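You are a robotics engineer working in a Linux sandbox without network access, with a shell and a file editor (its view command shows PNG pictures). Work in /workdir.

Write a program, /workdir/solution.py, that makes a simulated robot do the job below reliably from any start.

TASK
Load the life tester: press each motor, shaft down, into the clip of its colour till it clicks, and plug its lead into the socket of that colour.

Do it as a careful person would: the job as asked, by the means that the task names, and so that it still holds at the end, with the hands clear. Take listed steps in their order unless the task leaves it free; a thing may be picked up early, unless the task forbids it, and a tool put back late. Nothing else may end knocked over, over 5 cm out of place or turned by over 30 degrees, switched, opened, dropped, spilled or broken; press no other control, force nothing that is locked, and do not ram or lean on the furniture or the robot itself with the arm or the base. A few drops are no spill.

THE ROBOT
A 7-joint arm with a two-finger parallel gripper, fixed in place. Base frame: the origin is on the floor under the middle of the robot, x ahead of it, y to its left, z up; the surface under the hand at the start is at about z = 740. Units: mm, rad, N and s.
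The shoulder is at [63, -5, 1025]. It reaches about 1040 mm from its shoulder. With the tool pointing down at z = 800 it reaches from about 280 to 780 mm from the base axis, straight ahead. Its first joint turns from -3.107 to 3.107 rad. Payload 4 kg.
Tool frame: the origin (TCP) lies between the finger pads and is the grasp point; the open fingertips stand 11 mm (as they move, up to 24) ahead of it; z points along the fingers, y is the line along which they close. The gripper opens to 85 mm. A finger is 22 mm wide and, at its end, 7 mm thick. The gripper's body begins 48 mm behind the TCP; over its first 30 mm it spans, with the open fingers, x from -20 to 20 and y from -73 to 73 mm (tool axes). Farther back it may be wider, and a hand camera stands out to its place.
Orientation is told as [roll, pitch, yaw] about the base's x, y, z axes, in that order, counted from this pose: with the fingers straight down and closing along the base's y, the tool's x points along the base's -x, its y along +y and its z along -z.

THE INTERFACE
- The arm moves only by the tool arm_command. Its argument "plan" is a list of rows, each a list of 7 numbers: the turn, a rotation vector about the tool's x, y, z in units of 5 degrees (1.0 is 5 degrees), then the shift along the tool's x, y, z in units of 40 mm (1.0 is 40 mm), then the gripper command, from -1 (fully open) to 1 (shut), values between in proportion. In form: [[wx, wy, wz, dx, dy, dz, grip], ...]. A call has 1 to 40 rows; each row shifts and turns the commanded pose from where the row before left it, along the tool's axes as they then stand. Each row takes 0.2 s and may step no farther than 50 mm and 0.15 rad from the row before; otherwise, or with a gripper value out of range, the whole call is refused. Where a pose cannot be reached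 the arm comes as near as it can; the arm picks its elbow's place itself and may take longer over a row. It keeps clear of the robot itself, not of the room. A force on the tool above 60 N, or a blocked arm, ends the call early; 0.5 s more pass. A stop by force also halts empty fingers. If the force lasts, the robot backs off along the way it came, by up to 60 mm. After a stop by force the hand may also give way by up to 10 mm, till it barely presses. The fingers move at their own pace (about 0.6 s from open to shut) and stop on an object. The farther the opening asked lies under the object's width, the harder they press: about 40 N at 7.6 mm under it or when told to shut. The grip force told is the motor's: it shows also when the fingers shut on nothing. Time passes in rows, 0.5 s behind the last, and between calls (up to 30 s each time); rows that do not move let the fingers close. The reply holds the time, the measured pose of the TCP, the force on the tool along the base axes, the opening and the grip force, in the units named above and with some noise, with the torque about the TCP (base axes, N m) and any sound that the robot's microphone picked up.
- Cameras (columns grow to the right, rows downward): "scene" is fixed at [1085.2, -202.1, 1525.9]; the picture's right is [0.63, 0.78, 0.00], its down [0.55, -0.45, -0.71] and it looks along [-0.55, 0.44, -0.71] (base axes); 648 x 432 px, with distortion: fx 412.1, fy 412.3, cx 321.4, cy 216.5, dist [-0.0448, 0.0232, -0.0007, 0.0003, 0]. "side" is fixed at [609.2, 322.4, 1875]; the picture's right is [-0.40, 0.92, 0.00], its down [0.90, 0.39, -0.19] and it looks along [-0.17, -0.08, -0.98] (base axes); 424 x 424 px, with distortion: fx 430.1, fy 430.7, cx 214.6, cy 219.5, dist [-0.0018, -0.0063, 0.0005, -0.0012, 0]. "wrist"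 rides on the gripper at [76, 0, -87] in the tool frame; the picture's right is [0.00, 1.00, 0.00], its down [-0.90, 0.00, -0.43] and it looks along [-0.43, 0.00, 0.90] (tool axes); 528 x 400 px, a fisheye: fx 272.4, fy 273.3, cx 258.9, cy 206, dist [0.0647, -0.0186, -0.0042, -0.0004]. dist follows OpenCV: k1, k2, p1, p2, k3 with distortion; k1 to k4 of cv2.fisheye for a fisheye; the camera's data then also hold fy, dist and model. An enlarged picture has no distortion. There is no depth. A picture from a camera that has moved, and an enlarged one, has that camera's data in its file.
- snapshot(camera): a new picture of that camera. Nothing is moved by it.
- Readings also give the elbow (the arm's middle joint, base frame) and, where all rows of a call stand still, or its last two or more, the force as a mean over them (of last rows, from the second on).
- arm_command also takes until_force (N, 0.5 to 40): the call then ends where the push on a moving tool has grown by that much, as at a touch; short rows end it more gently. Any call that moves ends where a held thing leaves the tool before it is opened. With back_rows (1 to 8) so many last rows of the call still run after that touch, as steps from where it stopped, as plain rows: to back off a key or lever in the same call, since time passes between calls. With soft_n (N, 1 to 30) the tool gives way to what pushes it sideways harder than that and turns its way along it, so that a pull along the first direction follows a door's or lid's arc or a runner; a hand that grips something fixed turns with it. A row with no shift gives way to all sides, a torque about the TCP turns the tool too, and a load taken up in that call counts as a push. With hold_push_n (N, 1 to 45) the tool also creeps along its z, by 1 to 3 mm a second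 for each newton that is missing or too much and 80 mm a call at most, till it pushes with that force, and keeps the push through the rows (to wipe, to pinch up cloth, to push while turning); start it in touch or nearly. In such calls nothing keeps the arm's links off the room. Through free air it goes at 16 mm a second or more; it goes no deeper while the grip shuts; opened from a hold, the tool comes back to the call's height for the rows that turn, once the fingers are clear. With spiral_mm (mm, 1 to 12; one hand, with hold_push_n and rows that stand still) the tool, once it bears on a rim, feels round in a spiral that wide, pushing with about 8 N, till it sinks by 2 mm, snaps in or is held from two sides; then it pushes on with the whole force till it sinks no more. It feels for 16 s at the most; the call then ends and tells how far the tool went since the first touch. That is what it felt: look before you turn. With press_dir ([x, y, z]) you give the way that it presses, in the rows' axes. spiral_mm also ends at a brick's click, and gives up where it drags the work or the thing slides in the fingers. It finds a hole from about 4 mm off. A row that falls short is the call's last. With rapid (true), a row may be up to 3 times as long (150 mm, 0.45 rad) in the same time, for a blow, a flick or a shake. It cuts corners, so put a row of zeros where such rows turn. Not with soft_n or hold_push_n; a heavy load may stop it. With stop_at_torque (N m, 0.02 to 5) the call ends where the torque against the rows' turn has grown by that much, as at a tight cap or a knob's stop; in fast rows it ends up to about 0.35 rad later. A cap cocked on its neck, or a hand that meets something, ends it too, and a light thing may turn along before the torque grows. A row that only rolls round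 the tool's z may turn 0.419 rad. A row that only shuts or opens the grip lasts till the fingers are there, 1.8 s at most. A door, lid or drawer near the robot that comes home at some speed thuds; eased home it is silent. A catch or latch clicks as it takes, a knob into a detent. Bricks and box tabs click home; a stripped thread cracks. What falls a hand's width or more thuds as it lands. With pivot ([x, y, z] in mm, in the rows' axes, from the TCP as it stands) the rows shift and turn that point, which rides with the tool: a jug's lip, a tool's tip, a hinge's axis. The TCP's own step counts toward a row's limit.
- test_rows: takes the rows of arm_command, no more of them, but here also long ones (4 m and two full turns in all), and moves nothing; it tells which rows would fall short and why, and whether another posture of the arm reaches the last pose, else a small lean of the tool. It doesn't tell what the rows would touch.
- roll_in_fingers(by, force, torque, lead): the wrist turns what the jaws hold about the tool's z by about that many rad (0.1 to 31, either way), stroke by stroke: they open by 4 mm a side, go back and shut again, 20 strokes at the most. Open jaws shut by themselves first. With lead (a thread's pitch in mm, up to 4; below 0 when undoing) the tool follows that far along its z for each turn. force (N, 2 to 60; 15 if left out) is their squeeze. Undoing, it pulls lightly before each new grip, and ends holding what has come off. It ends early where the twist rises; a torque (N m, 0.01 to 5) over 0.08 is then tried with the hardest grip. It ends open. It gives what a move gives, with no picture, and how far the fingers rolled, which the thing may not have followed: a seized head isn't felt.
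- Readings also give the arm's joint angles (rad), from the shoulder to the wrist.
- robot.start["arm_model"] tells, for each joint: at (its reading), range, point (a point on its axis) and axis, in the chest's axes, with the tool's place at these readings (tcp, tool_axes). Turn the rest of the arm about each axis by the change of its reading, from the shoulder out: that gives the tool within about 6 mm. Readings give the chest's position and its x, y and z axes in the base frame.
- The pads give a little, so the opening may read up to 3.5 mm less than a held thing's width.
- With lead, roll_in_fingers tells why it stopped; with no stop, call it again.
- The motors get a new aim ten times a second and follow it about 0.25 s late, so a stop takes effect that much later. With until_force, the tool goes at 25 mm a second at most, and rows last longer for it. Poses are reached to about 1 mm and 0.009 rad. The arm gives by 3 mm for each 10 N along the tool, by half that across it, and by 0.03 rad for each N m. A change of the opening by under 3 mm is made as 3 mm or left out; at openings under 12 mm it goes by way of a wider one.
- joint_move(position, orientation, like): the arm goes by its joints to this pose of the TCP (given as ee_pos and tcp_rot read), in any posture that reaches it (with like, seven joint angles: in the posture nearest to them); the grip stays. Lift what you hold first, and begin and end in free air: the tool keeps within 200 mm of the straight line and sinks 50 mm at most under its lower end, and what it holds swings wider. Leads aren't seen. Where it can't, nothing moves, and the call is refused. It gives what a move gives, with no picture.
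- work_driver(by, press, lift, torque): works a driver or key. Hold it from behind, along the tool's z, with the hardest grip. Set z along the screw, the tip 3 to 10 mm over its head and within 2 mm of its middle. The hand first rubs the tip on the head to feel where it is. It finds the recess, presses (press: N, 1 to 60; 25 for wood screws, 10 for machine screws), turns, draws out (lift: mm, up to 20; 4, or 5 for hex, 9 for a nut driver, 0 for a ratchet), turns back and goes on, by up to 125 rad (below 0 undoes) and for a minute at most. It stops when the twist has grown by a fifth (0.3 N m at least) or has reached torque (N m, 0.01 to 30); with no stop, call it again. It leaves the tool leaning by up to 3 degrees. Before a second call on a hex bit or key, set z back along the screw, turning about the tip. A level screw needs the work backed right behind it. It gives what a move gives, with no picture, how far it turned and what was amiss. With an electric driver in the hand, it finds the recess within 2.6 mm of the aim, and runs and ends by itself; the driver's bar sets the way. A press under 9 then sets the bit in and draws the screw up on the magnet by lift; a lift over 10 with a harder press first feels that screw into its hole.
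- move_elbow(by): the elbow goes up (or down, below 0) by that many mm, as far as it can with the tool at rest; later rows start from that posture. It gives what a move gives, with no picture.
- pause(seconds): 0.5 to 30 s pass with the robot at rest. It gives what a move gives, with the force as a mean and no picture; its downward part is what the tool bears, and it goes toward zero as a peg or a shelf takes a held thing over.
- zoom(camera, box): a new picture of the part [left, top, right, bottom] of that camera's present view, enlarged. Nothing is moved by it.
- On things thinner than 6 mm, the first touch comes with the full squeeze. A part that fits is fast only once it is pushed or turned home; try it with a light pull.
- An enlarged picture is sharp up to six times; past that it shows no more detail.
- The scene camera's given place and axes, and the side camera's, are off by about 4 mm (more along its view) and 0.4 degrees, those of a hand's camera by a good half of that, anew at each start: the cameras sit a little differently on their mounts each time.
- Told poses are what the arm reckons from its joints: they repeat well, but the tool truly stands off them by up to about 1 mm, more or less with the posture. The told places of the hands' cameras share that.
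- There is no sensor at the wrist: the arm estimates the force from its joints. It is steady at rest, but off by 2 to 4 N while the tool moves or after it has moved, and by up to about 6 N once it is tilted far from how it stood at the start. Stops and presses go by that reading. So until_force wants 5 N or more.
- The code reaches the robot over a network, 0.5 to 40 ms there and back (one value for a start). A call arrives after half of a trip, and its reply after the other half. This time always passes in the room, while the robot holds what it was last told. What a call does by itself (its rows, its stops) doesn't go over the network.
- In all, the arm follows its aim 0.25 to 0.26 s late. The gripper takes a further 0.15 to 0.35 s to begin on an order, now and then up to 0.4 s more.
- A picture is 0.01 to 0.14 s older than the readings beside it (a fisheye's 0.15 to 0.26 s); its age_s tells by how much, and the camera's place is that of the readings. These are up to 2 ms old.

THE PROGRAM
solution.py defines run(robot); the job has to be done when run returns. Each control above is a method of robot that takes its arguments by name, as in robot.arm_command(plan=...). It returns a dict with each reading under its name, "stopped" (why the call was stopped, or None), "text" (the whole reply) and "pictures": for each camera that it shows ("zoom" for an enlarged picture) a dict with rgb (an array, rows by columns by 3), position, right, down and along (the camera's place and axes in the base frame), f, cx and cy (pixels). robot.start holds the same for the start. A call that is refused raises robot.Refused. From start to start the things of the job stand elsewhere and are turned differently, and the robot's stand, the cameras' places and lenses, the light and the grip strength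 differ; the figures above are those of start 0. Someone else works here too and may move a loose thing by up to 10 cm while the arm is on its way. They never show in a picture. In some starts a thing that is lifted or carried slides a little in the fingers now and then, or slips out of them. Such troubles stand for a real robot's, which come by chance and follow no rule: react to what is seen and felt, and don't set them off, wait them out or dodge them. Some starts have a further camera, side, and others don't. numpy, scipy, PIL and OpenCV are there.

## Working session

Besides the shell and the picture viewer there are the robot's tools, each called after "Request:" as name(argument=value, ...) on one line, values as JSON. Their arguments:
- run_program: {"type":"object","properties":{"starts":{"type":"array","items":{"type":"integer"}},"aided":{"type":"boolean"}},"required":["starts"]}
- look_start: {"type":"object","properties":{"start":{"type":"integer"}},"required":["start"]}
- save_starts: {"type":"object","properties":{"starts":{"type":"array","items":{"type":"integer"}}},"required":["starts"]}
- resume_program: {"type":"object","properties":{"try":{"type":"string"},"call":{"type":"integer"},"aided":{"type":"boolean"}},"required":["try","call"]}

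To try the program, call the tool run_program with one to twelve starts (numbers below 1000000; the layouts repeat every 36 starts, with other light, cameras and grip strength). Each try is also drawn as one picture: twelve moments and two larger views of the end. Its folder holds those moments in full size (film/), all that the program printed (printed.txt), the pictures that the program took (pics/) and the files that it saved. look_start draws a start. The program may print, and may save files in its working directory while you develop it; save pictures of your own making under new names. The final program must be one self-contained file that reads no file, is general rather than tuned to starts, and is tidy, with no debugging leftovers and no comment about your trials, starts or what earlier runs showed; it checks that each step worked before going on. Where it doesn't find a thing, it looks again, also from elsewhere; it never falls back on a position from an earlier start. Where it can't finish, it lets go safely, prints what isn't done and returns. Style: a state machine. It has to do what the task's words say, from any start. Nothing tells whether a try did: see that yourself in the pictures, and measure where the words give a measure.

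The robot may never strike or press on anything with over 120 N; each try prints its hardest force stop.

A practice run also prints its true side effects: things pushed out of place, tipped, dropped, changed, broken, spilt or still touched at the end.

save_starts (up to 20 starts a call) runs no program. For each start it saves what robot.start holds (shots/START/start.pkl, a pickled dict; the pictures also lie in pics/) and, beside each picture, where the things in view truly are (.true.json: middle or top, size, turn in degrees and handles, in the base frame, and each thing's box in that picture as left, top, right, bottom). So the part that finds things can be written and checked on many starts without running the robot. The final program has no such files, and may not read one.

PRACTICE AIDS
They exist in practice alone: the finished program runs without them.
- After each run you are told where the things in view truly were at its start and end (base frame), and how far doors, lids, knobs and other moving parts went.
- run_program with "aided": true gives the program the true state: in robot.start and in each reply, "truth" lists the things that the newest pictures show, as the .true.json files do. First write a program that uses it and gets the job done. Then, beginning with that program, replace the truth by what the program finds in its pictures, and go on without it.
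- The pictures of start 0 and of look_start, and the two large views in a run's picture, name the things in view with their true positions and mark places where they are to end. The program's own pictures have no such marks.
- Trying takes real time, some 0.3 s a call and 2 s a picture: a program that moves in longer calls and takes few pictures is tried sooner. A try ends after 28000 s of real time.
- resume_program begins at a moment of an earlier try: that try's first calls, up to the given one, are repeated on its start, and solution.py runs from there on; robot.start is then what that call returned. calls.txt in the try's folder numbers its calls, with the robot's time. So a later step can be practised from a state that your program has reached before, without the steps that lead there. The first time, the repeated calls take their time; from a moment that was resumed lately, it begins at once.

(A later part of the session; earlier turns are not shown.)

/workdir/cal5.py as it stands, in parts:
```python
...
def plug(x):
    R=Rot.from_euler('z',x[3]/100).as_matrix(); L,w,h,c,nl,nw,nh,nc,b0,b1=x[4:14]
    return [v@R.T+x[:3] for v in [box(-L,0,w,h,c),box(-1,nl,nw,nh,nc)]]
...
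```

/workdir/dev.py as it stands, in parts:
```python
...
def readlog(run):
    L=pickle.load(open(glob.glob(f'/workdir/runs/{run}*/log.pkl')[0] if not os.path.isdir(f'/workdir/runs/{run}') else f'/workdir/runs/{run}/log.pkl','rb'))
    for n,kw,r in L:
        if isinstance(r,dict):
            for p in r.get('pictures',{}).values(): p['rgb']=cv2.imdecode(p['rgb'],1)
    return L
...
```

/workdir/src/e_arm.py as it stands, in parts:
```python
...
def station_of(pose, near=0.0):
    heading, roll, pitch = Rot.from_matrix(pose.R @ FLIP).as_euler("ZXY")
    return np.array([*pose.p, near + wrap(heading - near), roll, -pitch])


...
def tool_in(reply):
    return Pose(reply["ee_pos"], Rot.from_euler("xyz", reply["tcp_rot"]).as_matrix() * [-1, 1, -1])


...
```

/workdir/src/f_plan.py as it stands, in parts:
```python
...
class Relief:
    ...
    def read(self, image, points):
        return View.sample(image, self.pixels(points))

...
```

View /workdir/tmp/a.png

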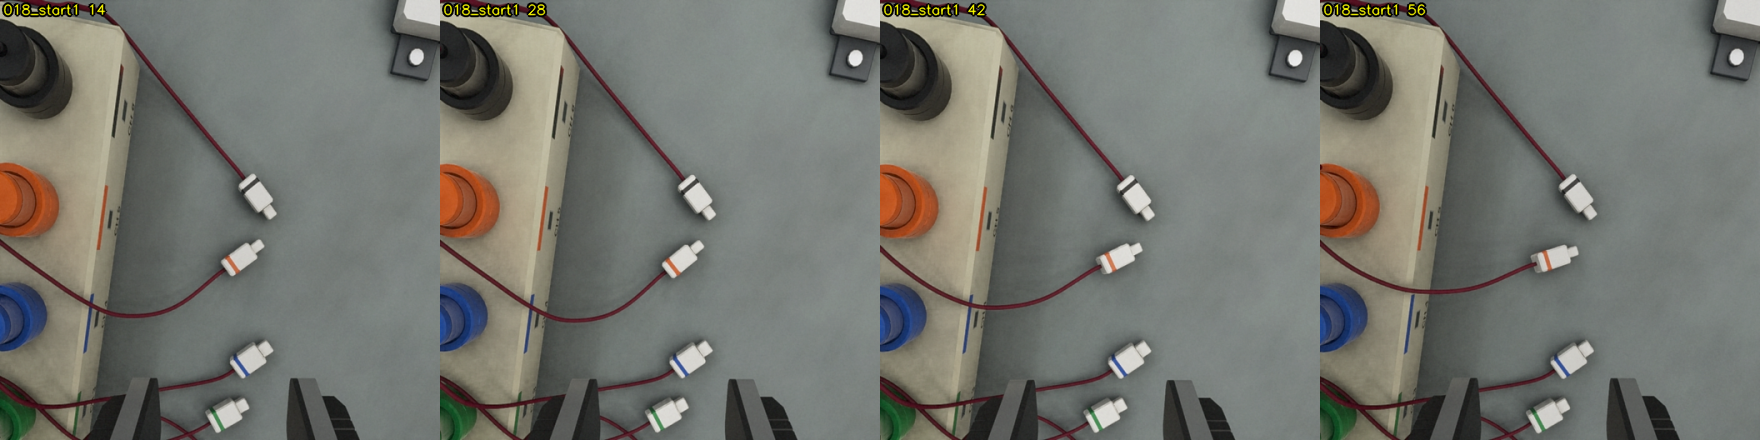

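```bash
cd /workdir
cat > c.py <<'E'
exec(open('/workdir/dev.py').read())
L=readlog(sys.argv[1])
for k in range(int(sys.argv[2]),min(int(sys.argv[3])+1,len(L))):
    n,kw,r=L[k]
    if isinstance(r,dict) and 'ee_pos' in r:
        print(k,n[:5],len(kw.get('plan',[])),{a:b for a,b in kw.items() if a in('until_force','hold_push_n')},r['time'],station_of(tool_in(r)),r['width'],r.get('mean force',r['ft_force']),r.get('the tool went since the first touch',''),[l for l in r['text'].split('\n') if l.startswith('heard')] or '',(r['stopped'] or '')[:50])
    else: print(k,n)
E
python c.py 016_start0 110 122; python c.py 016_start1 182 188;  python c.py 016_start1 714 728
```

```text
110 zoom
111 arm_c 2 {} 284.1 [699.8  211.4  872.3    2.87   0.    -0.69] 24.7 [0.1, 1.1, 0.2]   
112 arm_c 2 {'until_force': 6} 285.6 [698.5  210.7  854.4    2.88   0.    -0.68] 24.7 [0.8, 1.0, -0.1]   
113 arm_c 3 {'hold_push_n': 38} 297.3 [697.   210.4  835.1    2.88   0.    -0.83] 24.3 [-0.57, 0.85, 12.7] [-2.1, 0.9, -15.2]  stopped in row 3: it sank and bears again, or is h
114 arm_c 1 {} 298.5 [697.6  210.   834.2    2.88   0.    -0.83] 38.4 [-0.86, 1.62, 2.09]   
115 arm_c 2 {} 299.4 [672.4  217.7  858.1    2.88  -0.    -0.83] 38.4 [-0.3, 0.6, -0.5]   
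116 arm_c 2 {'until_force': 10} 302.8 [672.8  217.2  929.6    2.88  -0.    -0.83] 38.4 [0.6, 0.7, -1.6]   
117 joint 0 {} 307.4 [709.8  210.5  930.3    0.79   0.     0.  ] 38.4 [1.4, 0.4, 0.2]   
118 arm_c 2 {} 308.5 [709.8  209.8  887.     0.79   0.    -0.  ] 13.3 [-0.9, 0.2, 0.6]   
119 arm_c 1 {'until_force': 8} 310.2 [709.8  210.   859.1    0.79   0.    -0.  ] 13.3 [0.1, 2.2, 2.1]   
120 arm_c 3 {'hold_push_n': 45} 311.3 [710.5  210.2  854.8    0.79   0.     0.01] 13.7 [-2.37, -0.45, 10.75]   
121 arm_c 2 {} 312.3 [711.9  210.8  854.7    0.78  -0.     0.01] 13.7 [-5.5, -0.9, 22.7]   
122 arm_c 3 {} 313.4 [709.9  210.4  889.2    0.79   0.     0.01] 13.3 [1.1, 1.5, -1.5]   
182 joint 0 {} 521.8 [600.1  93.3 929.8  -0.   -0.    0. ] 38.4 [0.1, -1.7, -0.1]   
183 arm_c 2 {} 522.7 [599.6  93.6 887.3  -0.   -0.    0. ] 13.6 [-0.5, -0.8, 0.3]   
184 arm_c 1 {'until_force': 8} 524.3 [599.8  93.3 860.3  -0.   -0.    0. ] 13.6 [-0.1, -0.7, 3.1]   
185 arm_c 3 {'hold_push_n': 45} 525.4 [601.4   93.   854.    -0.    -0.     0.01] 14.0 [-2.17, -2.09, 13.02]  ['heard: snap'] 
186 arm_c 2 {} 526.8 [603.6   92.4  854.2   -0.    -0.01   0.02] 10.0 [-7.1, -1.7, 29.0]   
187 arm_c 2 {} 527.7 [603.9   93.   853.6    0.    -0.01   0.03] 13.2 [-7.6, -1.7, 29.0]   
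188 arm_c 3 {} 528.8 [600.   93.3 889.7  -0.    0.   -0. ] 12.8 [-0.3, -0.6, -0.2]   
714 arm_c 1 {'until_force': 8} 1585.7 [509.6   32.4  797.5    2.62   0.    -0.  ] 15.2 [-0.9, -0.5, -0.4]   
715 arm_c 5 {} 1587.2 [489.9   31.6  797.1    3.14   0.     0.01] 15.2 [-0.4, -1.6, -0.5]   
716 arm_c 3 {'until_force': 8} 1589.6 [527.2   31.3  789.1    3.14   0.     0.01] 15.2 [-3.45, -1.32, -0.77]   
717 zoom
718 arm_c 2 {'until_force': 6} 1590.9 [531.5   30.9  789.1   -3.14   0.     0.  ] 15.2 [-4.2, -0.2, -0.4]   stopped in row 2: the force on the tool changed by
719 arm_c 3 {'hold_push_n': 38} 1594.7 [545.6   29.8  791.8   -3.09  -0.01   0.19] 14.8 [-16.55, -0.85, 2.75] [13.0, 0.3, 2.3]  stopped in row 3: it sank and bears again, or is h
720 arm_c 4 {} 1596.0 [528.5   31.5  788.1   -3.14  -0.    -0.01] 14.8 [-0.66, -0.15, -0.95]   
721 zoom
722 arm_c 2 {'until_force': 6} 1597.1 [534.2   31.3  789.     3.14   0.     0.01] 14.8 [-1.5, 0.2, -0.5]   
723 arm_c 3 {'hold_push_n': 38} 1604.1 [547.1   30.8  790.6   -3.13   0.01   0.2 ] 14.8 [-17.74, -1.18, 1.86] [8.0, -0.1, 2.0]  stopped in row 3: it sank and bears again, or is h
724 arm_c 4 {} 1605.4 [527.7   31.3  787.9    3.14   0.     0.01] 14.8 [-1.22, -0.12, -0.94]   
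725 zoom
726 arm_c 2 {'until_force': 6} 1606.5 [535.2   31.2  789.5    3.14   0.     0.02] 14.8 [-1.1, -0.1, -0.3]   
727 arm_c 3 {'hold_push_n': 38} 1610.3 [548.6   31.4  789.3    3.14   0.01   0.11] 14.8 [-12.4, -0.99, 1.3] [9.3, -0.3, -0.3] ['heard: snap'] stopped in row 3: it sank and bears again, or is h
728 arm_c 1 {} 1611.4 [548.6   30.3  789.4    3.14   0.01   0.11] 26.4 [-3.96, -2.33, 0.16]   
```

View /workdir/runs/016_start1/film.png

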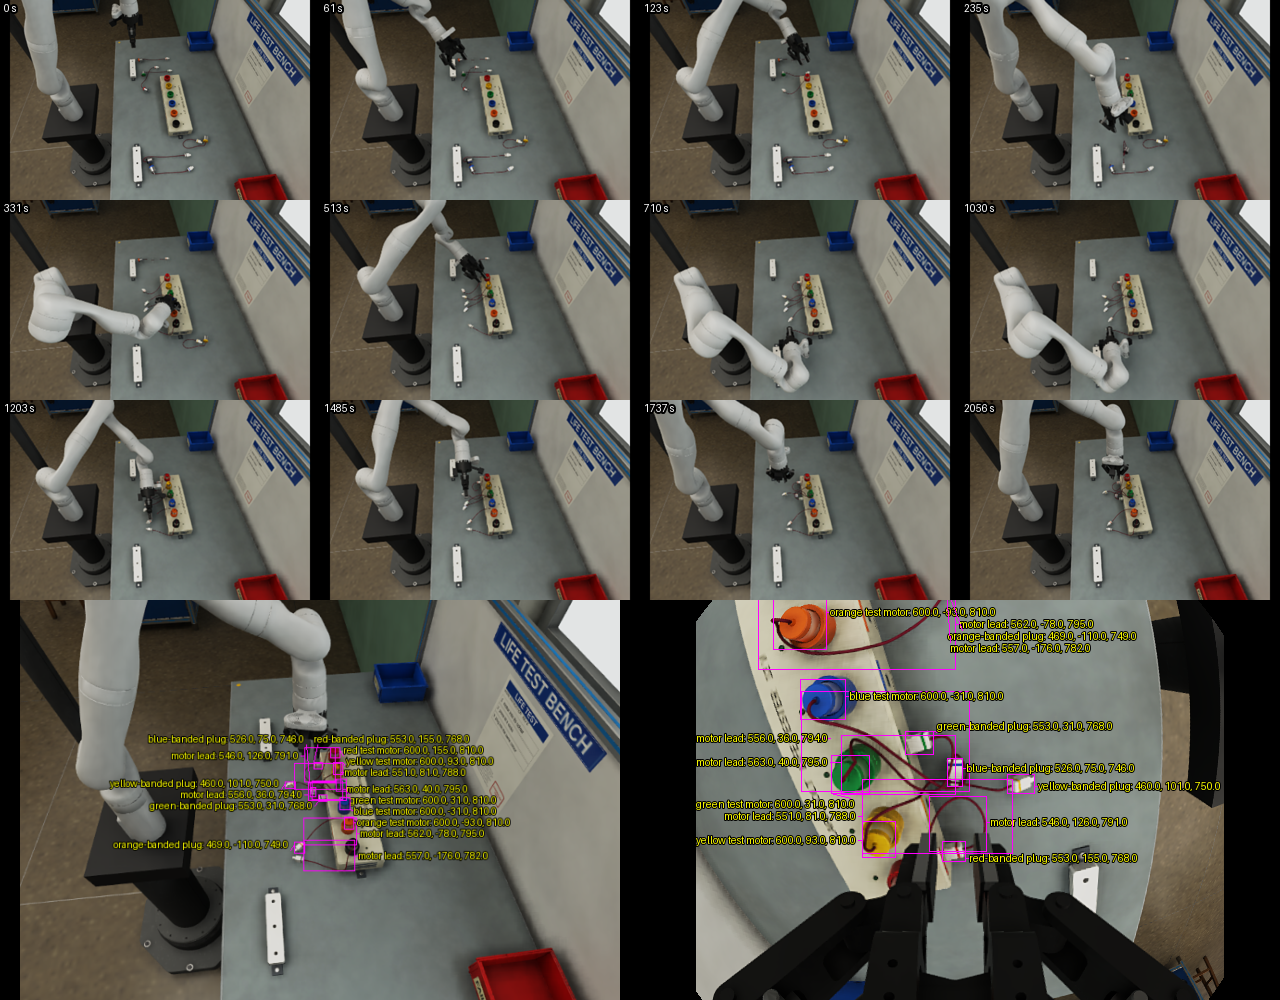

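```bash
cd /workdir && python - <<'E'
exec(open('/workdir/dev.py').read())
L=readlog('016_start1')
for k in (44,175): print(L[k][2]['text'][-420:]); print('--')
E
python c.py 016_start1 43 49 | cut -c1-170
```

```text
, 6.0, 9.0]
mean force: [-1.36, 0.86, 7.94]
moment: [-0.18, -0.05, 0.21]
width: 24.4
grip_force: 37.6
joint angles: [0.75, 0.948, 0.04, 1.431, 0.895, 1.182, 0.852]
elbow: [314.2, 229.0, 1269.9]
joints allow a turn about the tool's z of: [5.236, -2.269]
the tool went since the first touch: [0.4, 0.1, -1.3]
chest position: [-0.3, 0.2, 1024.9]
chest axes: [[1.0, 0.0, 0.0003], [0.0, 1.0, -0.0001], [-0.0003, 0.0001, 1.0]]
--
, 11.7]
mean force: [-0.49, 0.31, 8.14]
moment: [-0.36, -0.05, 0.16]
width: 24.4
grip_force: 38.1
joint angles: [0.367, 0.935, -0.475, 1.651, 1.342, 1.346, 0.59]
elbow: [377.0, 114.8, 1276.9]
joints allow a turn about the tool's z of: [5.411, -2.443]
the tool went since the first touch: [-3.6, 1.8, -1.2]
chest position: [-0.2, -0.2, 1024.7]
chest axes: [[1.0, 0.0, 0.0002], [0.0, 1.0, 0.0002], [-0.0002, -0.0002, 1.0]]
--
43 arm_c 2 {'until_force': 6} 96.3 [592.7  167.3  853.     2.1   -0.    -0.84] 24.4 [-1.1, 0.9, 1.4]   
44 arm_c 3 {'hold_push_n': 38} 114.0 [593.1  167.8  841.4    2.1    0.02  -0.86] 24.4 [-1.36, 0.86, 7.94] [0.4, 0.1, -1.3]  
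45 arm_c 2 {} 114.9 [593.9  167.2  837.9    2.11   0.03  -0.9 ] 24.4 [-10.3, 3.0, 23.0]   
46 arm_c 2 {} 115.8 [594.2  167.   835.9    2.11   0.04  -0.93] 24.4 [-11.4, 2.8, 24.4]   
47 arm_c 2 {} 116.7 [593.2  167.2  833.9    2.12   0.04  -0.97] 24.8 [-15.5, 4.0, 25.3]  ['heard: snap'] 
48 arm_c 1 {} 118.7 [592.9  167.5  833.9    2.11   0.03  -0.97] 38.4 [-1.16, -0.05, 1.41]   
49 arm_c 2 {} 119.6 [582.5  187.9  840.2    2.12   0.06  -0.95] 38.4 [-0.4, -0.4, 1.6]   
```

```bash
cd /workdir && ls && wc -l src/* && cat src/a_base.py src/b_shapes.py src/c_view.py
```

```text
__pycache__
base.py
build.sh
c.py
cal1.py
cal2.py
cal3.py
cal4.py
cal5.py
dev.py
ex1.py
ex2.py
ex3.py
ex4.py
ex5.py
ex6.py
ex7.py
fit.py
kin.py
mkex.py
p.py
pics
plan.py
runs
shots
solution.py
src
start0
t1.py
t10.py
t2.py
t3.py
t4.py
t5.py
t6.py
t7.py
t8.py
t9.py
tmp
tools.py
   82 src/a_base.py
  146 src/b_shapes.py
  193 src/c_view.py
  114 src/d_find.py
  217 src/e_arm.py
  274 src/f_plan.py
  367 src/g_job.py
   30 src/z_log.py
 1423 total
"""Load the life tester: press each motor into the clip of its colour, then plug its lead in.

Units are mm, rad, N and s; colour hues are in degrees.
"""
from collections import Counter, namedtuple
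from functools import cache, cached_property
from itertools import combinations, product

import cv2
import numpy as np
from scipy.optimize import linear_sum_assignment
from scipy.spatial import ConvexHull
from scipy.spatial.transform import Rotation as Rot

UP = np.array([0.0, 0.0, 1.0])
BENCH = 740.0
# Each hue with how far below and above it a paint may still lie.
HUES = {"red": (1, 5, 9), "orange": (18, 8, 11), "yellow": (42, 11, 14), "green": (135, 30, 30), "blue": (222, 22, 24)}
LEAD_HUE = (352, 14, 7)
COLOURS = (*HUES, "black")


# ---------------------------------------------------------------- geometry

def unit(v):
    return np.asarray(v, float) / np.linalg.norm(v, axis=-1, keepdims=True)


def wrap(angle):
    return (angle + np.pi) % (2 * np.pi) - np.pi


def level(heading):
    return np.array([np.cos(heading), np.sin(heading), 0.0])


def heading_of(v):
    return np.arctan2(v[1], v[0])


def turn(rotvec):
    return Rot.from_rotvec(rotvec).as_matrix()


def ramp(x, zero, one):
    return np.clip((x - zero) / (one - zero), 0, 1)


def grid(xs, ys=(0,), zs=(0,)):
    return np.array(list(product(xs, ys, zs)), float)


class Pose:
    """A place and three axes (the columns of R)."""

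    def __init__(self, p, R):
        self.p, self.R = np.array(p, float), np.array(R, float)

    def __call__(self, local):
        return np.asarray(local, float) @ self.R.T + self.p

    def __mul__(self, other):
        return Pose(self(other.p), self.R @ other.R)

    def local(self, points):
        return (np.asarray(points, float) - self.p) @ self.R

    def inverse(self):
        return Pose(-self.p @ self.R, self.R.T)

    def nudged(self, x):
        """Shifted by x[:3] and turned by x[3:], both in its own axes."""
        return self * Pose(x[:3], turn(x[3:]))

    @property
    def heading(self):
        return heading_of(self.R[:, 0])


def upright(p, heading):
    return Pose(p, turn(UP * heading))


# ---------------------------------------------------------------- shapes of things

def block(x, y, z, bevel=0.0):
    """The corners of a box with the given ranges and bevelled edges."""
    corners = np.array(list(product(sorted(x), sorted(y), sorted(z))), float)
    inward = np.sign(corners.mean(0) - corners)
    return np.concatenate([corners + bevel * inward * (1 - keep) for keep in np.eye(3)])


def lathe(profile, axis=0, sides=32):
    """The corners of a turned part, from (place along the axis, radius) pairs."""
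    a = np.arange(sides) * 2 * np.pi / sides
    rings = [np.stack([0 * a + s, r * np.cos(a), r * np.sin(a)], 1) for s, r in profile]
    return np.roll(np.concatenate(rings), axis, 1)


class Shape:
    """A thing made of convex parts, each with the name of its paint."""

    def __init__(self, *parts, spacing=1.5):
        self.parts, self.spacing = parts, spacing
        self.paints = np.array([paint for paint, _ in parts] + ["air"])
        self.hulls = [ConvexHull(corners) for _, corners in parts]
        self.planes = [np.unique(hull.equations.round(6), axis=0) for hull in self.hulls]

    @cached_property
    def edges(self):
        """Points along all edges, and the edges' directions there."""
        points, ways = [], []
        for hull in self.hulls:
            for face, k in product(range(len(hull.simplices)), range(3)):
                other = hull.neighbors[face, k]
                if face < other and hull.equations[face, :3] @ hull.equations[other, :3] < 0.9999:
                    a, b = hull.points[np.delete(hull.simplices[face], k)]
                    n = max(1, round(np.linalg.norm(b - a) / self.spacing))
                    points += [a + (b - a) * (i + 0.5) / n for i in range(n)]
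                    ways += [b - a] * n
        return np.array(points), np.array(ways)

    def cast(self, eye, points):
        """The paint first met from the eye toward each point, and at what share of the way."""
        depths = []
        for planes in self.planes:
            slope = (points - eye) @ planes[:, :3].T + 1e-12
            share = -(planes[:, :3] @ eye + planes[:, 3]) / slope
            enter, leave = np.where(slope < 0, share, 0).max(1), np.where(slope > 0, share, np.inf).min(1)
            depths.append(np.where(enter < leave, enter, np.inf))
        depths = np.array(depths + [np.full(len(points), 1e6)])
        return self.paints[depths.argmin(0)], depths.min(0)

    def outline(self, eye):
        """The visible borders between paints: points, directions across, and the paints on both sides."""
        points, ways = self.edges
        across = unit(np.cross(ways, points - eye))
        (a, depth_a), (b, depth_b) = (self.cast(eye, points + side * across) for side in (0.03, -0.03))
        keep = (a != b) & (np.minimum(depth_a, depth_b) > 1 - 1.5 / np.linalg.norm(eye))
        return points[keep], across[keep], a[keep], b[keep]


# A motor's x runs from the middle of its cap's back to the shaft; a plug's from its shoulder to the nose.
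MOTOR_RADIUS, MOTOR_BODY = 12.3, 27.0
PLUG_WIDTH, PLUG_HEIGHT, PLUG_NOSE = 15.0, 12.0, 8.0


@cache
def motor_shape(colour):
    return Shape((colour, lathe([(0, 11.7), (0.7, 12.4), (6, 12.4)])),
                 ("metal", lathe([(6, 12.2), (25.7, 12.2), (MOTOR_BODY, 10.9)])),
                 ("metal", lathe([(MOTOR_BODY, 1), (38, 1)], sides=8)),
                 ("lead", lathe([(-10, 1.3), (-3, 1.3)], sides=8)))


@cache
def plug_shape(colour):
    return Shape(("white", block((-21, 0), (-7.5, 7.5), (-6, 6), 1)),
                 ("white", block((-1, PLUG_NOSE), (-4.5, 4.5), (-3.05, 3.05), 0.75)),
                 (colour, block((-17.4, -14.6), (-7.55, 7.55), (-6.05, 6.05))),
                 ("lead", lathe([(-28, 1.3), (-21, 1.3)], sides=8)), spacing=1.0)


def motor_bulk(pose, margin=0.0):
    return pose(block((-margin, MOTOR_BODY + margin), *[(-MOTOR_RADIUS - margin, MOTOR_RADIUS + margin)] * 2))


def plug_bulk(pose, margin=0.0):
    return pose(block((-21 - margin, PLUG_NOSE + margin), *[(-PLUG_WIDTH / 2 - margin, PLUG_WIDTH / 2 + margin)] * 2))


# The tester's x runs from its sockets to its back, and its origin is in the middle of the clips' rims.
PITCH, RIM_HEIGHT, CLIP_HEIGHT, CLIP_RADIUS = 62.0, 70.5, 20.5, 17.83
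FACE, SOCKET_HEIGHT, CUP_DEPTH = -40.0, 27.5, 14.0
SLOTS = PITCH * (2.5 - np.arange(6))
CLIP = lathe([(-CLIP_HEIGHT, CLIP_RADIUS), (-0.7, CLIP_RADIUS), (0, CLIP_RADIUS - 0.7)], axis=2)
CASE = ((FACE, 80.0), (-188.5, 188.5), (-RIM_HEIGHT, -CLIP_HEIGHT))


def clips_shape(colours, places):
    return Shape(*((colour, CLIP + [0, y, 0]) for colour, y in zip(colours, places)), spacing=2.5)


def socket_shape(colour):
    """A socket's opening, at the origin, and the stripe above it."""
    return Shape(("black", block((0, 0.02), (-5.2, 5.2), (-3.67, 3.67))),
                 (colour, block((0, 0.02), (-18, 18), (14.2, 20.1))), spacing=0.7)


CAMERA = np.array([76.0, 0.0, -86.8])
CAMERA_AXES = np.array([[0, 1, 0], unit([-0.904, 0, -0.427]), unit([-0.427, 0, 0.904])]).T
OPEN = 85.0
PAD_TIP = [(-11, -4), (-8.6, -0.5), (0, 0), (8.6, -0.5), (11, -4)]


def fingertip(width):
    """How far the fingertips stand ahead of the TCP at that opening."""
    return 24 - 13 * ((width - 11) / 74) ** 2


def hand_boxes(width):
    """The hand as boxes (x, y and z ranges) in the tool's frame: the pads first, the camera and wrist last."""
    tip, gap = fingertip(width), width / 2
    finger = [(11, gap, gap + 7.5, tip - 38, tip), (8, gap + 1, gap + 13, tip - 38, tip - 9),
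              (14, gap + 2, gap + 22, tip - 58, tip - 30), (20, gap + 1, gap + 33, -78, tip - 50)]
    boxes = [((-x, x), sorted((side * y0, side * y1)), (z0, z1)) for x, y0, y1, z0, z1 in finger for side in (-1, 1)]
    return np.array(boxes + [((-20, 20), (-gap - 1, gap + 1), (-78, min(tip - 66, -48))), ((-38, 38), (-48, 48), (-165, -78)),
                             ((-60, -30), (-30, 30), (-135, -92)), ((58, 94), (-18, 18), (-140, -70)),
                             ((-48, 80), (-48, 48), (-290, -138))])


@cache
def pads_shape(width):
    """The finger pads: their inner faces are dark, and their rims paler."""
    side = [(-11, -37.3), *PAD_TIP, (11, -37.3)]
    parts = [(paint, np.array([(x, sign * (width / 2 + y), fingertip(width) + z) for x, z in side for y in ys]))
             for paint, ys in (("black", (-0.02, 0)), ("metal", (0, 6.3))) for sign in (-1, 1)]
    return Shape(*parts, spacing=1.0)


@cache
def hand_points(width):
    """Points all over the hand, in the tool's frame."""
    clouds = [pads_shape(width).edges[0][::3]]
    for k, box in enumerate(hand_boxes(width)[2:]):
        cloud = grid(*(np.linspace(low, high, 2 + int((high - low) / (5 if k < 4 else 11))) for low, high in box))
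        clouds.append(cloud[(np.isclose(cloud, box[:, 0]) | np.isclose(cloud, box[:, 1])).any(1)])
    return np.concatenate(clouds)

# ---------------------------------------------------------------- pictures

class View:
    """A picture with its camera, whose axes are right, down and along."""

    def __init__(self, picture, place=None, tool=None, width=OPEN, hue_shift=0.0):
        self.rgb = np.asarray(picture["rgb"], np.float32) / 255
        axes = np.array([picture[k] for k in ("right", "down", "along")]).T
        self.pose = Pose(picture["position"] if place is None else place, axes)
        self.focal = np.array([picture["f"], picture.get("fy", picture["f"])])
        self.centre = np.array([picture["cx"], picture["cy"]])
        self.model, self.dist = picture.get("model"), picture.get("dist")
        self.size = np.array(self.rgb.shape[1::-1])
        self.tool, self.width, self.hue_shift = tool, width, hue_shift
        self.maps = {}

    def _stretch(self, r):
        terms = self.dist if self.model == "fisheye" else self.dist[:2] if self.model else ()
        return 1 + sum(k * r ** (2 * i + 2) for i, k in enumerate(terms))

    def project(self, points):
        c = self.pose.local(points)
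        off = np.hypot(c[..., :1], c[..., 1:2]) + 1e-9
        angle = np.minimum(np.arctan2(off, c[..., 2:]), 1.4 if self.model == "fisheye" else 1.0)
        r = angle if self.model == "fisheye" else np.tan(angle)
        return c[..., :2] / off * r * self._stretch(r) * self.focal + self.centre

    def rays(self, pixels):
        xy = (np.asarray(pixels, float) - self.centre) / self.focal
        r = seen = np.linalg.norm(xy, axis=-1, keepdims=True) + 1e-9
        for _ in range(6):
            r = seen / self._stretch(r)
        angle = r if self.model == "fisheye" else np.arctan(r)
        return np.concatenate([xy / seen * np.sin(angle), np.cos(angle)], -1) @ self.pose.R.T

    def at_height(self, pixels, z):
        d = self.rays(pixels)
        return self.pose.p + d * (z - self.pose.p[2]) / np.minimum(d[..., 2:], -0.05)

    def scale(self, point):
        """Pixels to the millimetre at that point."""
        return self.focal[0] / np.linalg.norm(point - self.pose.p)

    @staticmethod
    def sample(image, pixels):
        """The image at a table of pixels."""
        return cv2.remap(image, pixels.astype(np.float32), None, cv2.INTER_LINEAR, borderMode=cv2.BORDER_REPLICATE)

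    def shows(self, points):
        """Which points are in the picture and not behind the hand."""
        pixels = self.project(points)
        inside = ((pixels > 3) & (pixels < self.size - 4)).all(-1)
        return inside & (self.sample(self.hand_mask, pixels.reshape(len(pixels), -1, 2)).reshape(inside.shape) == 0)

    def mask_of(self, parts):
        mask = np.zeros(self.size[::-1], np.uint8)
        for corners in parts:
            cv2.fillConvexPoly(mask, cv2.convexHull(self.project(corners).round().astype(np.int32)), 1)
        return mask

    @cached_property
    def hand_mask(self):
        boxes = hand_boxes(self.width)[:9] if self.tool else []
        return self.mask_of(self.tool(block(*(box + [-0.5, 0.5]))) for box in boxes)

    @cached_property
    def smooth(self):
        return cv2.GaussianBlur(self.rgb, (0, 0), 0.7)

    @cached_property
    def lab(self):
        return cv2.cvtColor(self.smooth, cv2.COLOR_RGB2Lab)

    @cached_property
    def hsv(self):
        return cv2.split(cv2.cvtColor(self.smooth, cv2.COLOR_RGB2HSV))

    @cached_property
    def grey(self):
        """The brightness of the pale ground."""
        _, saturation, value = self.hsv
        pale = (saturation < 0.3) & (self.hand_mask == 0)
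        return float(np.median(value[pale])) if pale.any() else 0.5

    def paint(self, name):
        """How much each pixel looks like that paint, from 0 to 1."""
        if name not in self.maps:
            hue, saturation, value = self.hsv
            if name in HUES or name == "lead":
                middle, below, above = HUES.get(name, LEAD_HUE)
                off = (hue - middle - self.hue_shift + 180) % 360 - 180
                like = ramp(off / np.where(off < 0, -below, above), 1.4, 0.6)
                like *= ramp(saturation, 0.22, 0.5) * ramp(value, 0.05, 0.12)
            elif name in ("black", "hand"):
                like = ramp(value / self.grey, 0.75, 0.25) * ramp(saturation * value, 0.13, 0.06)
            else:
                like = ramp(value - self.grey, 0.08, 0.22) * ramp(saturation, 0.3, 0.15)
            self.maps[name] = like.astype(np.float32)
        return self.maps[name]

    def disc(self, size, z=BENCH):
        """A round brush of that many mm."""
        pixels = 2 * int(size * self.scale(self.at_height(self.size / 2, z)) / 2) + 1
        return cv2.getStructuringElement(cv2.MORPH_ELLIPSE, (pixels, pixels))

    def blobs(self, mask, z, least, most):
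        """Middles and pixels of the mask's patches whose areas at that height lie between these."""
        count, labels, stats, middles = cv2.connectedComponentsWithStats(np.uint8((mask > 0) & (self.hand_mask == 0)))
        places = self.at_height(middles, z)
        areas = stats[:, 4] * (np.linalg.norm(places - self.pose.p, axis=1) / self.focal[0]) ** 2
        return [(places[k], np.argwhere(labels == k)[:, ::-1]) for k in range(1, count) if least < areas[k] < most]


def contrast(view, pixels_a, pixels_b, a, b):
    """How well pairs of pixels look like a border between the paints a and b (a row for each border)."""
    score = np.zeros(pixels_a.shape[:2], np.float32)
    for name in {*a, *b} - {"air", "metal"}:
        image = view.paint(name)
        sign = (a == name) * 1 - (b == name)
        score += sign[:, None] * (view.sample(image, pixels_a) - view.sample(image, pixels_b))
    plain = np.isin(a, ("air", "metal")) & np.isin(b, ("air", "metal"))
    if plain.any():
        step = np.linalg.norm(view.sample(view.lab, pixels_a[plain]) - view.sample(view.lab, pixels_b[plain]), axis=2)
        score[plain] = np.minimum(step / 25, 0.6)
    return np.clip(score, -1, 1)


def seen_outline(view, shape, pose):
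    """The shape's outline as far as this view shows it."""
    outline = shape.outline(pose.local(view.pose.p))
    keep = view.shows(pose(outline[0])) if len(outline[0]) else []
    return [part[keep] for part in outline]


def slide(view, shape, pose, shifts, gap=1.0):
    """The best of these shifts of a pose, and how well the outline matches there, from 0 to 1."""
    points, across, a, b = seen_outline(view, shape, pose)
    if len(points) < 20:
        return pose, 0.0
    sides = (view.project(pose(points + side * across)[:, None] + shifts) for side in (gap, -gap))
    scores = contrast(view, *sides, a, b).mean(0)
    return Pose(pose.p + shifts[scores.argmax()], pose.R), float(scores.max())


def find_edges(view, shape, pose, reach):
    """For points of the outline: the nearest fitting edge in the picture, and the way across it."""
    points, across, a, b = seen_outline(view, shape, pose)
    if not len(points):
        return points, np.zeros((0, 2)), np.zeros((0, 2)), np.zeros(0, bool)
    pixels = view.project(pose(points))
    normals = unit(view.project(pose(points + 0.2 * across)) - pixels)
    scale = view.scale(pose.p)
    span, gap = max(reach * scale, 1.5), max(0.6 * scale, 2.0)
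    steps = np.arange(-span - 1.5, span + 1.6, 0.5)
    line, normal = pixels[:, None] + normals[:, None] * steps[:, None], normals[:, None]
    step = np.linalg.norm(view.sample(view.lab, line + normal) - view.sample(view.lab, line - normal), axis=2)
    step *= ramp(contrast(view, line + gap * normal, line - gap * normal, a, b), -0.1, 0.3)
    peak = (step * np.exp(-0.5 * (steps / span) ** 2))[:, 3:-3].argmax(1) + 3
    near = peak[:, None] + np.arange(-3, 4)
    strength = np.take_along_axis(step, near, 1)
    weights = np.maximum(strength - 0.5 * strength.max(1, keepdims=True), 1e-9)
    offset = (weights * steps[near]).sum(1) / weights.sum(1)
    return points, pixels + normals * offset[:, None], normals, strength[:, 3] > 2.5


def fit(views, shape, pose, doubt, reaches):
    """Moves a pose, doubtful by so much along and about its axes, onto the pictures' edges.

    Also gives the share of the outline that lies on an edge in the end.
    """
    doubt, x, share = np.array(doubt, float), np.zeros(6), 0.0
    for reach in reaches:
        seen = [(view, *find_edges(view, shape, pose.nudged(x * doubt), reach)) for view in views]
        found = np.concatenate([part[-1] for part in seen])
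        if found.sum() < 10:
            return pose, 0.0
        scale = np.concatenate([np.full(len(points), view.scale(pose.p)) for view, points, *_ in seen])

        def misses(y):
            at = pose.nudged(y * doubt)
            return np.concatenate([((view.project(at(points)) - edges) * normals).sum(1)
                                   for view, points, edges, normals, _ in seen])

        miss, move = misses(x), np.zeros(6)
        slopes = np.stack([(misses(x + 0.01 * e) - miss) / 0.01 for e in np.eye(6)], 1)
        for _ in range(8):
            weights = 0.3 * found / (1 + ((miss + slopes @ move) / np.maximum(0.5, reach * scale / 3)) ** 2)
            move = -np.linalg.solve(slopes.T @ (slopes * weights[:, None]) + np.eye(6), slopes.T @ (miss * weights) + x)
        x = x + move
        share = np.mean(found & (np.abs(misses(x)) < np.maximum(1.0, 0.3 * scale)))
    return pose.nudged(x * doubt), float(share)
```

```bash
cd /workdir && cat src/d_find.py
```

```text
# ---------------------------------------------------------------- finding things

def camera_place(view, tool):
    """Where the hand's camera sits in the tool's frame, judged by the open fingers in its picture."""
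    pads, steps = pads_shape(OPEN), np.arange(-8, 8.1)
    rough, _ = slide(view, pads, tool, grid(steps, steps, (-4, 0, 4)) @ view.pose.R.T)
    seen, share = fit([view], pads, rough, (3, 3, 3, 0, 0, 0), (2, 1, 0.7, 0.5))
    return CAMERA - tool.local(seen.p) if share > 0.4 else None


def clip_row(view):
    """The clips that stand in a row in this view: the row's direction, and their places by colour."""
    marks = [(colour, place) for colour in COLOURS
             for place, _ in view.blobs(view.paint(colour) > 0.5, BENCH + RIM_HEIGHT - 8, 450, 1900)]
    best, row = 2.0, None
    for (colour_a, a), (colour_b, b) in combinations(marks, 2):
        span = np.linalg.norm(b - a)
        steps = round(span / PITCH)
        if colour_a == colour_b or not 1 <= steps <= 5 or abs(span - steps * PITCH) > 12:
            continue
        members, score = {}, 0.0
        for colour, place in marks:
            k = round((place - a) @ (b - a) / span ** 2 * steps)
            miss = np.linalg.norm(place - a - (b - a) * k / steps)
            if 0 <= k <= steps and miss < 10 and colour not in members:
                members[colour] = place
                score += 1 - miss / 30
        if score > best:
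            best, row = score, (unit(b - a), members)
    return row


def rough_tester(row):
    """The pose of the middle of a row of clips, facing the robot."""
    along, members = row
    middle = np.mean(list(members.values()), 0)
    back = np.cross(along, UP)
    return upright([*middle[:2], BENCH + RIM_HEIGHT], heading_of(back * np.sign(back @ middle)))


def best_match(view, shape, anchor, places, roll=0.0):
    """The best level pose of a shape with its anchor point at one of these places, and its match."""
    best, middle = (None, 0.0), places.mean(0)
    for heading in np.arange(24) * np.pi / 12:
        R = turn(UP * heading) @ turn([roll, 0, 0])
        match = slide(view, shape, Pose(middle - R @ anchor, R), places - middle, gap=1.4)
        best = max(best, match, key=lambda m: m[1])
    return best


def settle(views, shape, pose):
    """Fits a thing that lies about level on the bench, and gives its match in the last view."""
    pose, _ = fit(views, shape, pose, (3, 3, 0.3, 0, 0.01, 0.15), (3, 2, 1.2))
    pose, _ = fit(views, shape, pose, (2, 2, 1.5, 0, 0.04, 0.05), (1.2, 0.8))
    return pose, slide(views[-1], shape, pose, np.zeros((1, 3)), gap=0.9)[1]


def spots(view, pixels, z, spacing=1.5):
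    """The places of these pixels at that height, thinned out."""
    return np.unique((view.at_height(pixels, z)[:, :2] / spacing).round(), axis=0) @ np.eye(2, 3) * spacing + UP * z


def find_motors(view, colour):
    """Motors of that colour that may lie in this view, as (pose, match), the likeliest first."""
    mask = np.uint8(view.paint(colour) > 0.55)
    if colour == "black":
        mask &= cv2.dilate(np.uint8(view.paint("lead") > 0.5), view.disc(26))
    found = []
    for _, pixels in view.blobs(cv2.erode(mask, view.disc(3)), BENCH + MOTOR_RADIUS, 6, 900):
        places = spots(view, pixels, BENCH + MOTOR_RADIUS)
        near = (places[:, None] + grid((-1.5, 0, 1.5), (-1.5, 0, 1.5))).reshape(-1, 3)
        pose, match = best_match(view, motor_shape(colour), [3, 0, 0], np.unique(near, axis=0))
        if match > 0.2:
            found.append(settle([view], motor_shape(colour), pose))
    return sorted(found, key=lambda m: -m[1])


def find_plugs(view, colour):
    """Plugs of that colour that may lie in this view, as (pose, match), the likeliest first."""
    white = cv2.morphologyEx(np.uint8(view.paint("white") > 0.5), cv2.MORPH_CLOSE, view.disc(5))
    band = np.uint8(view.paint(colour) > 0.3) & white
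    found = []
    for place, _ in view.blobs(cv2.morphologyEx(band, cv2.MORPH_OPEN, view.disc(1.2)), BENCH + PLUG_HEIGHT, 8, 120):
        for roll, half in ((0, PLUG_HEIGHT / 2), (np.pi / 2, PLUG_WIDTH / 2)):
            places = place + grid(np.arange(-6, 6.1, 1.5), np.arange(-6, 6.1, 1.5), [BENCH + half - place[2]])
            pose, match = best_match(view, plug_shape(colour), [-16, 0, 0], places, roll)
            if match > 0.25:
                found.append(settle([view], plug_shape(colour), pose))
    return sorted(found, key=lambda m: -m[1])



def refind(view, shape, pose):
    """A lying thing close to where it was seen before, and its match."""
    steps = np.arange(-6, 6.1)
    pose, _ = slide(view, shape, pose, grid(steps, steps))
    return settle([view], shape, pose)


def in_fingers(view, shape, held):
    """The pose of a held thing in the tool's frame, which may have slid between the pads, and its match."""
    steps, contact = np.arange(-8, 8.1), Pose([0, 0, fingertip(view.width) - 4], np.eye(3))
    shifts, guesses = grid(steps, [0], steps) @ view.tool.R.T, []
    for pitch in (0, -0.12, 0.12, -0.25, 0.25, -0.45, 0.45):
        turned = view.tool * contact.nudged([0, 0, 0, 0, pitch, 0]) * contact.inverse() * held
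        guesses.append(slide(view, shape, turned, shifts, gap=0.6))
    expected = slide(view, shape, view.tool * held, shifts[np.linalg.norm(shifts, axis=1) < 1.5], gap=0.6)
    best = max(guesses, key=lambda guess: guess[1])
    slid = best[1] > expected[1] + 0.1
    dbg('in_fingers', round(expected[1], 2), round(best[1], 2), (view.tool * held).local(best[0].p))  #dbg
    doubt = (2, 0.3, 2, 0, 0.1, 0.01) if slid else (0.7, 0.3, 0.7, 0, 0.01, 0.005)
    pose, _ = fit([view], shape, best[0] if slid else view.tool * held, doubt, (1.5, 1, 0.6))
    return view.tool.inverse() * pose, max(best[1], expected[1])
```

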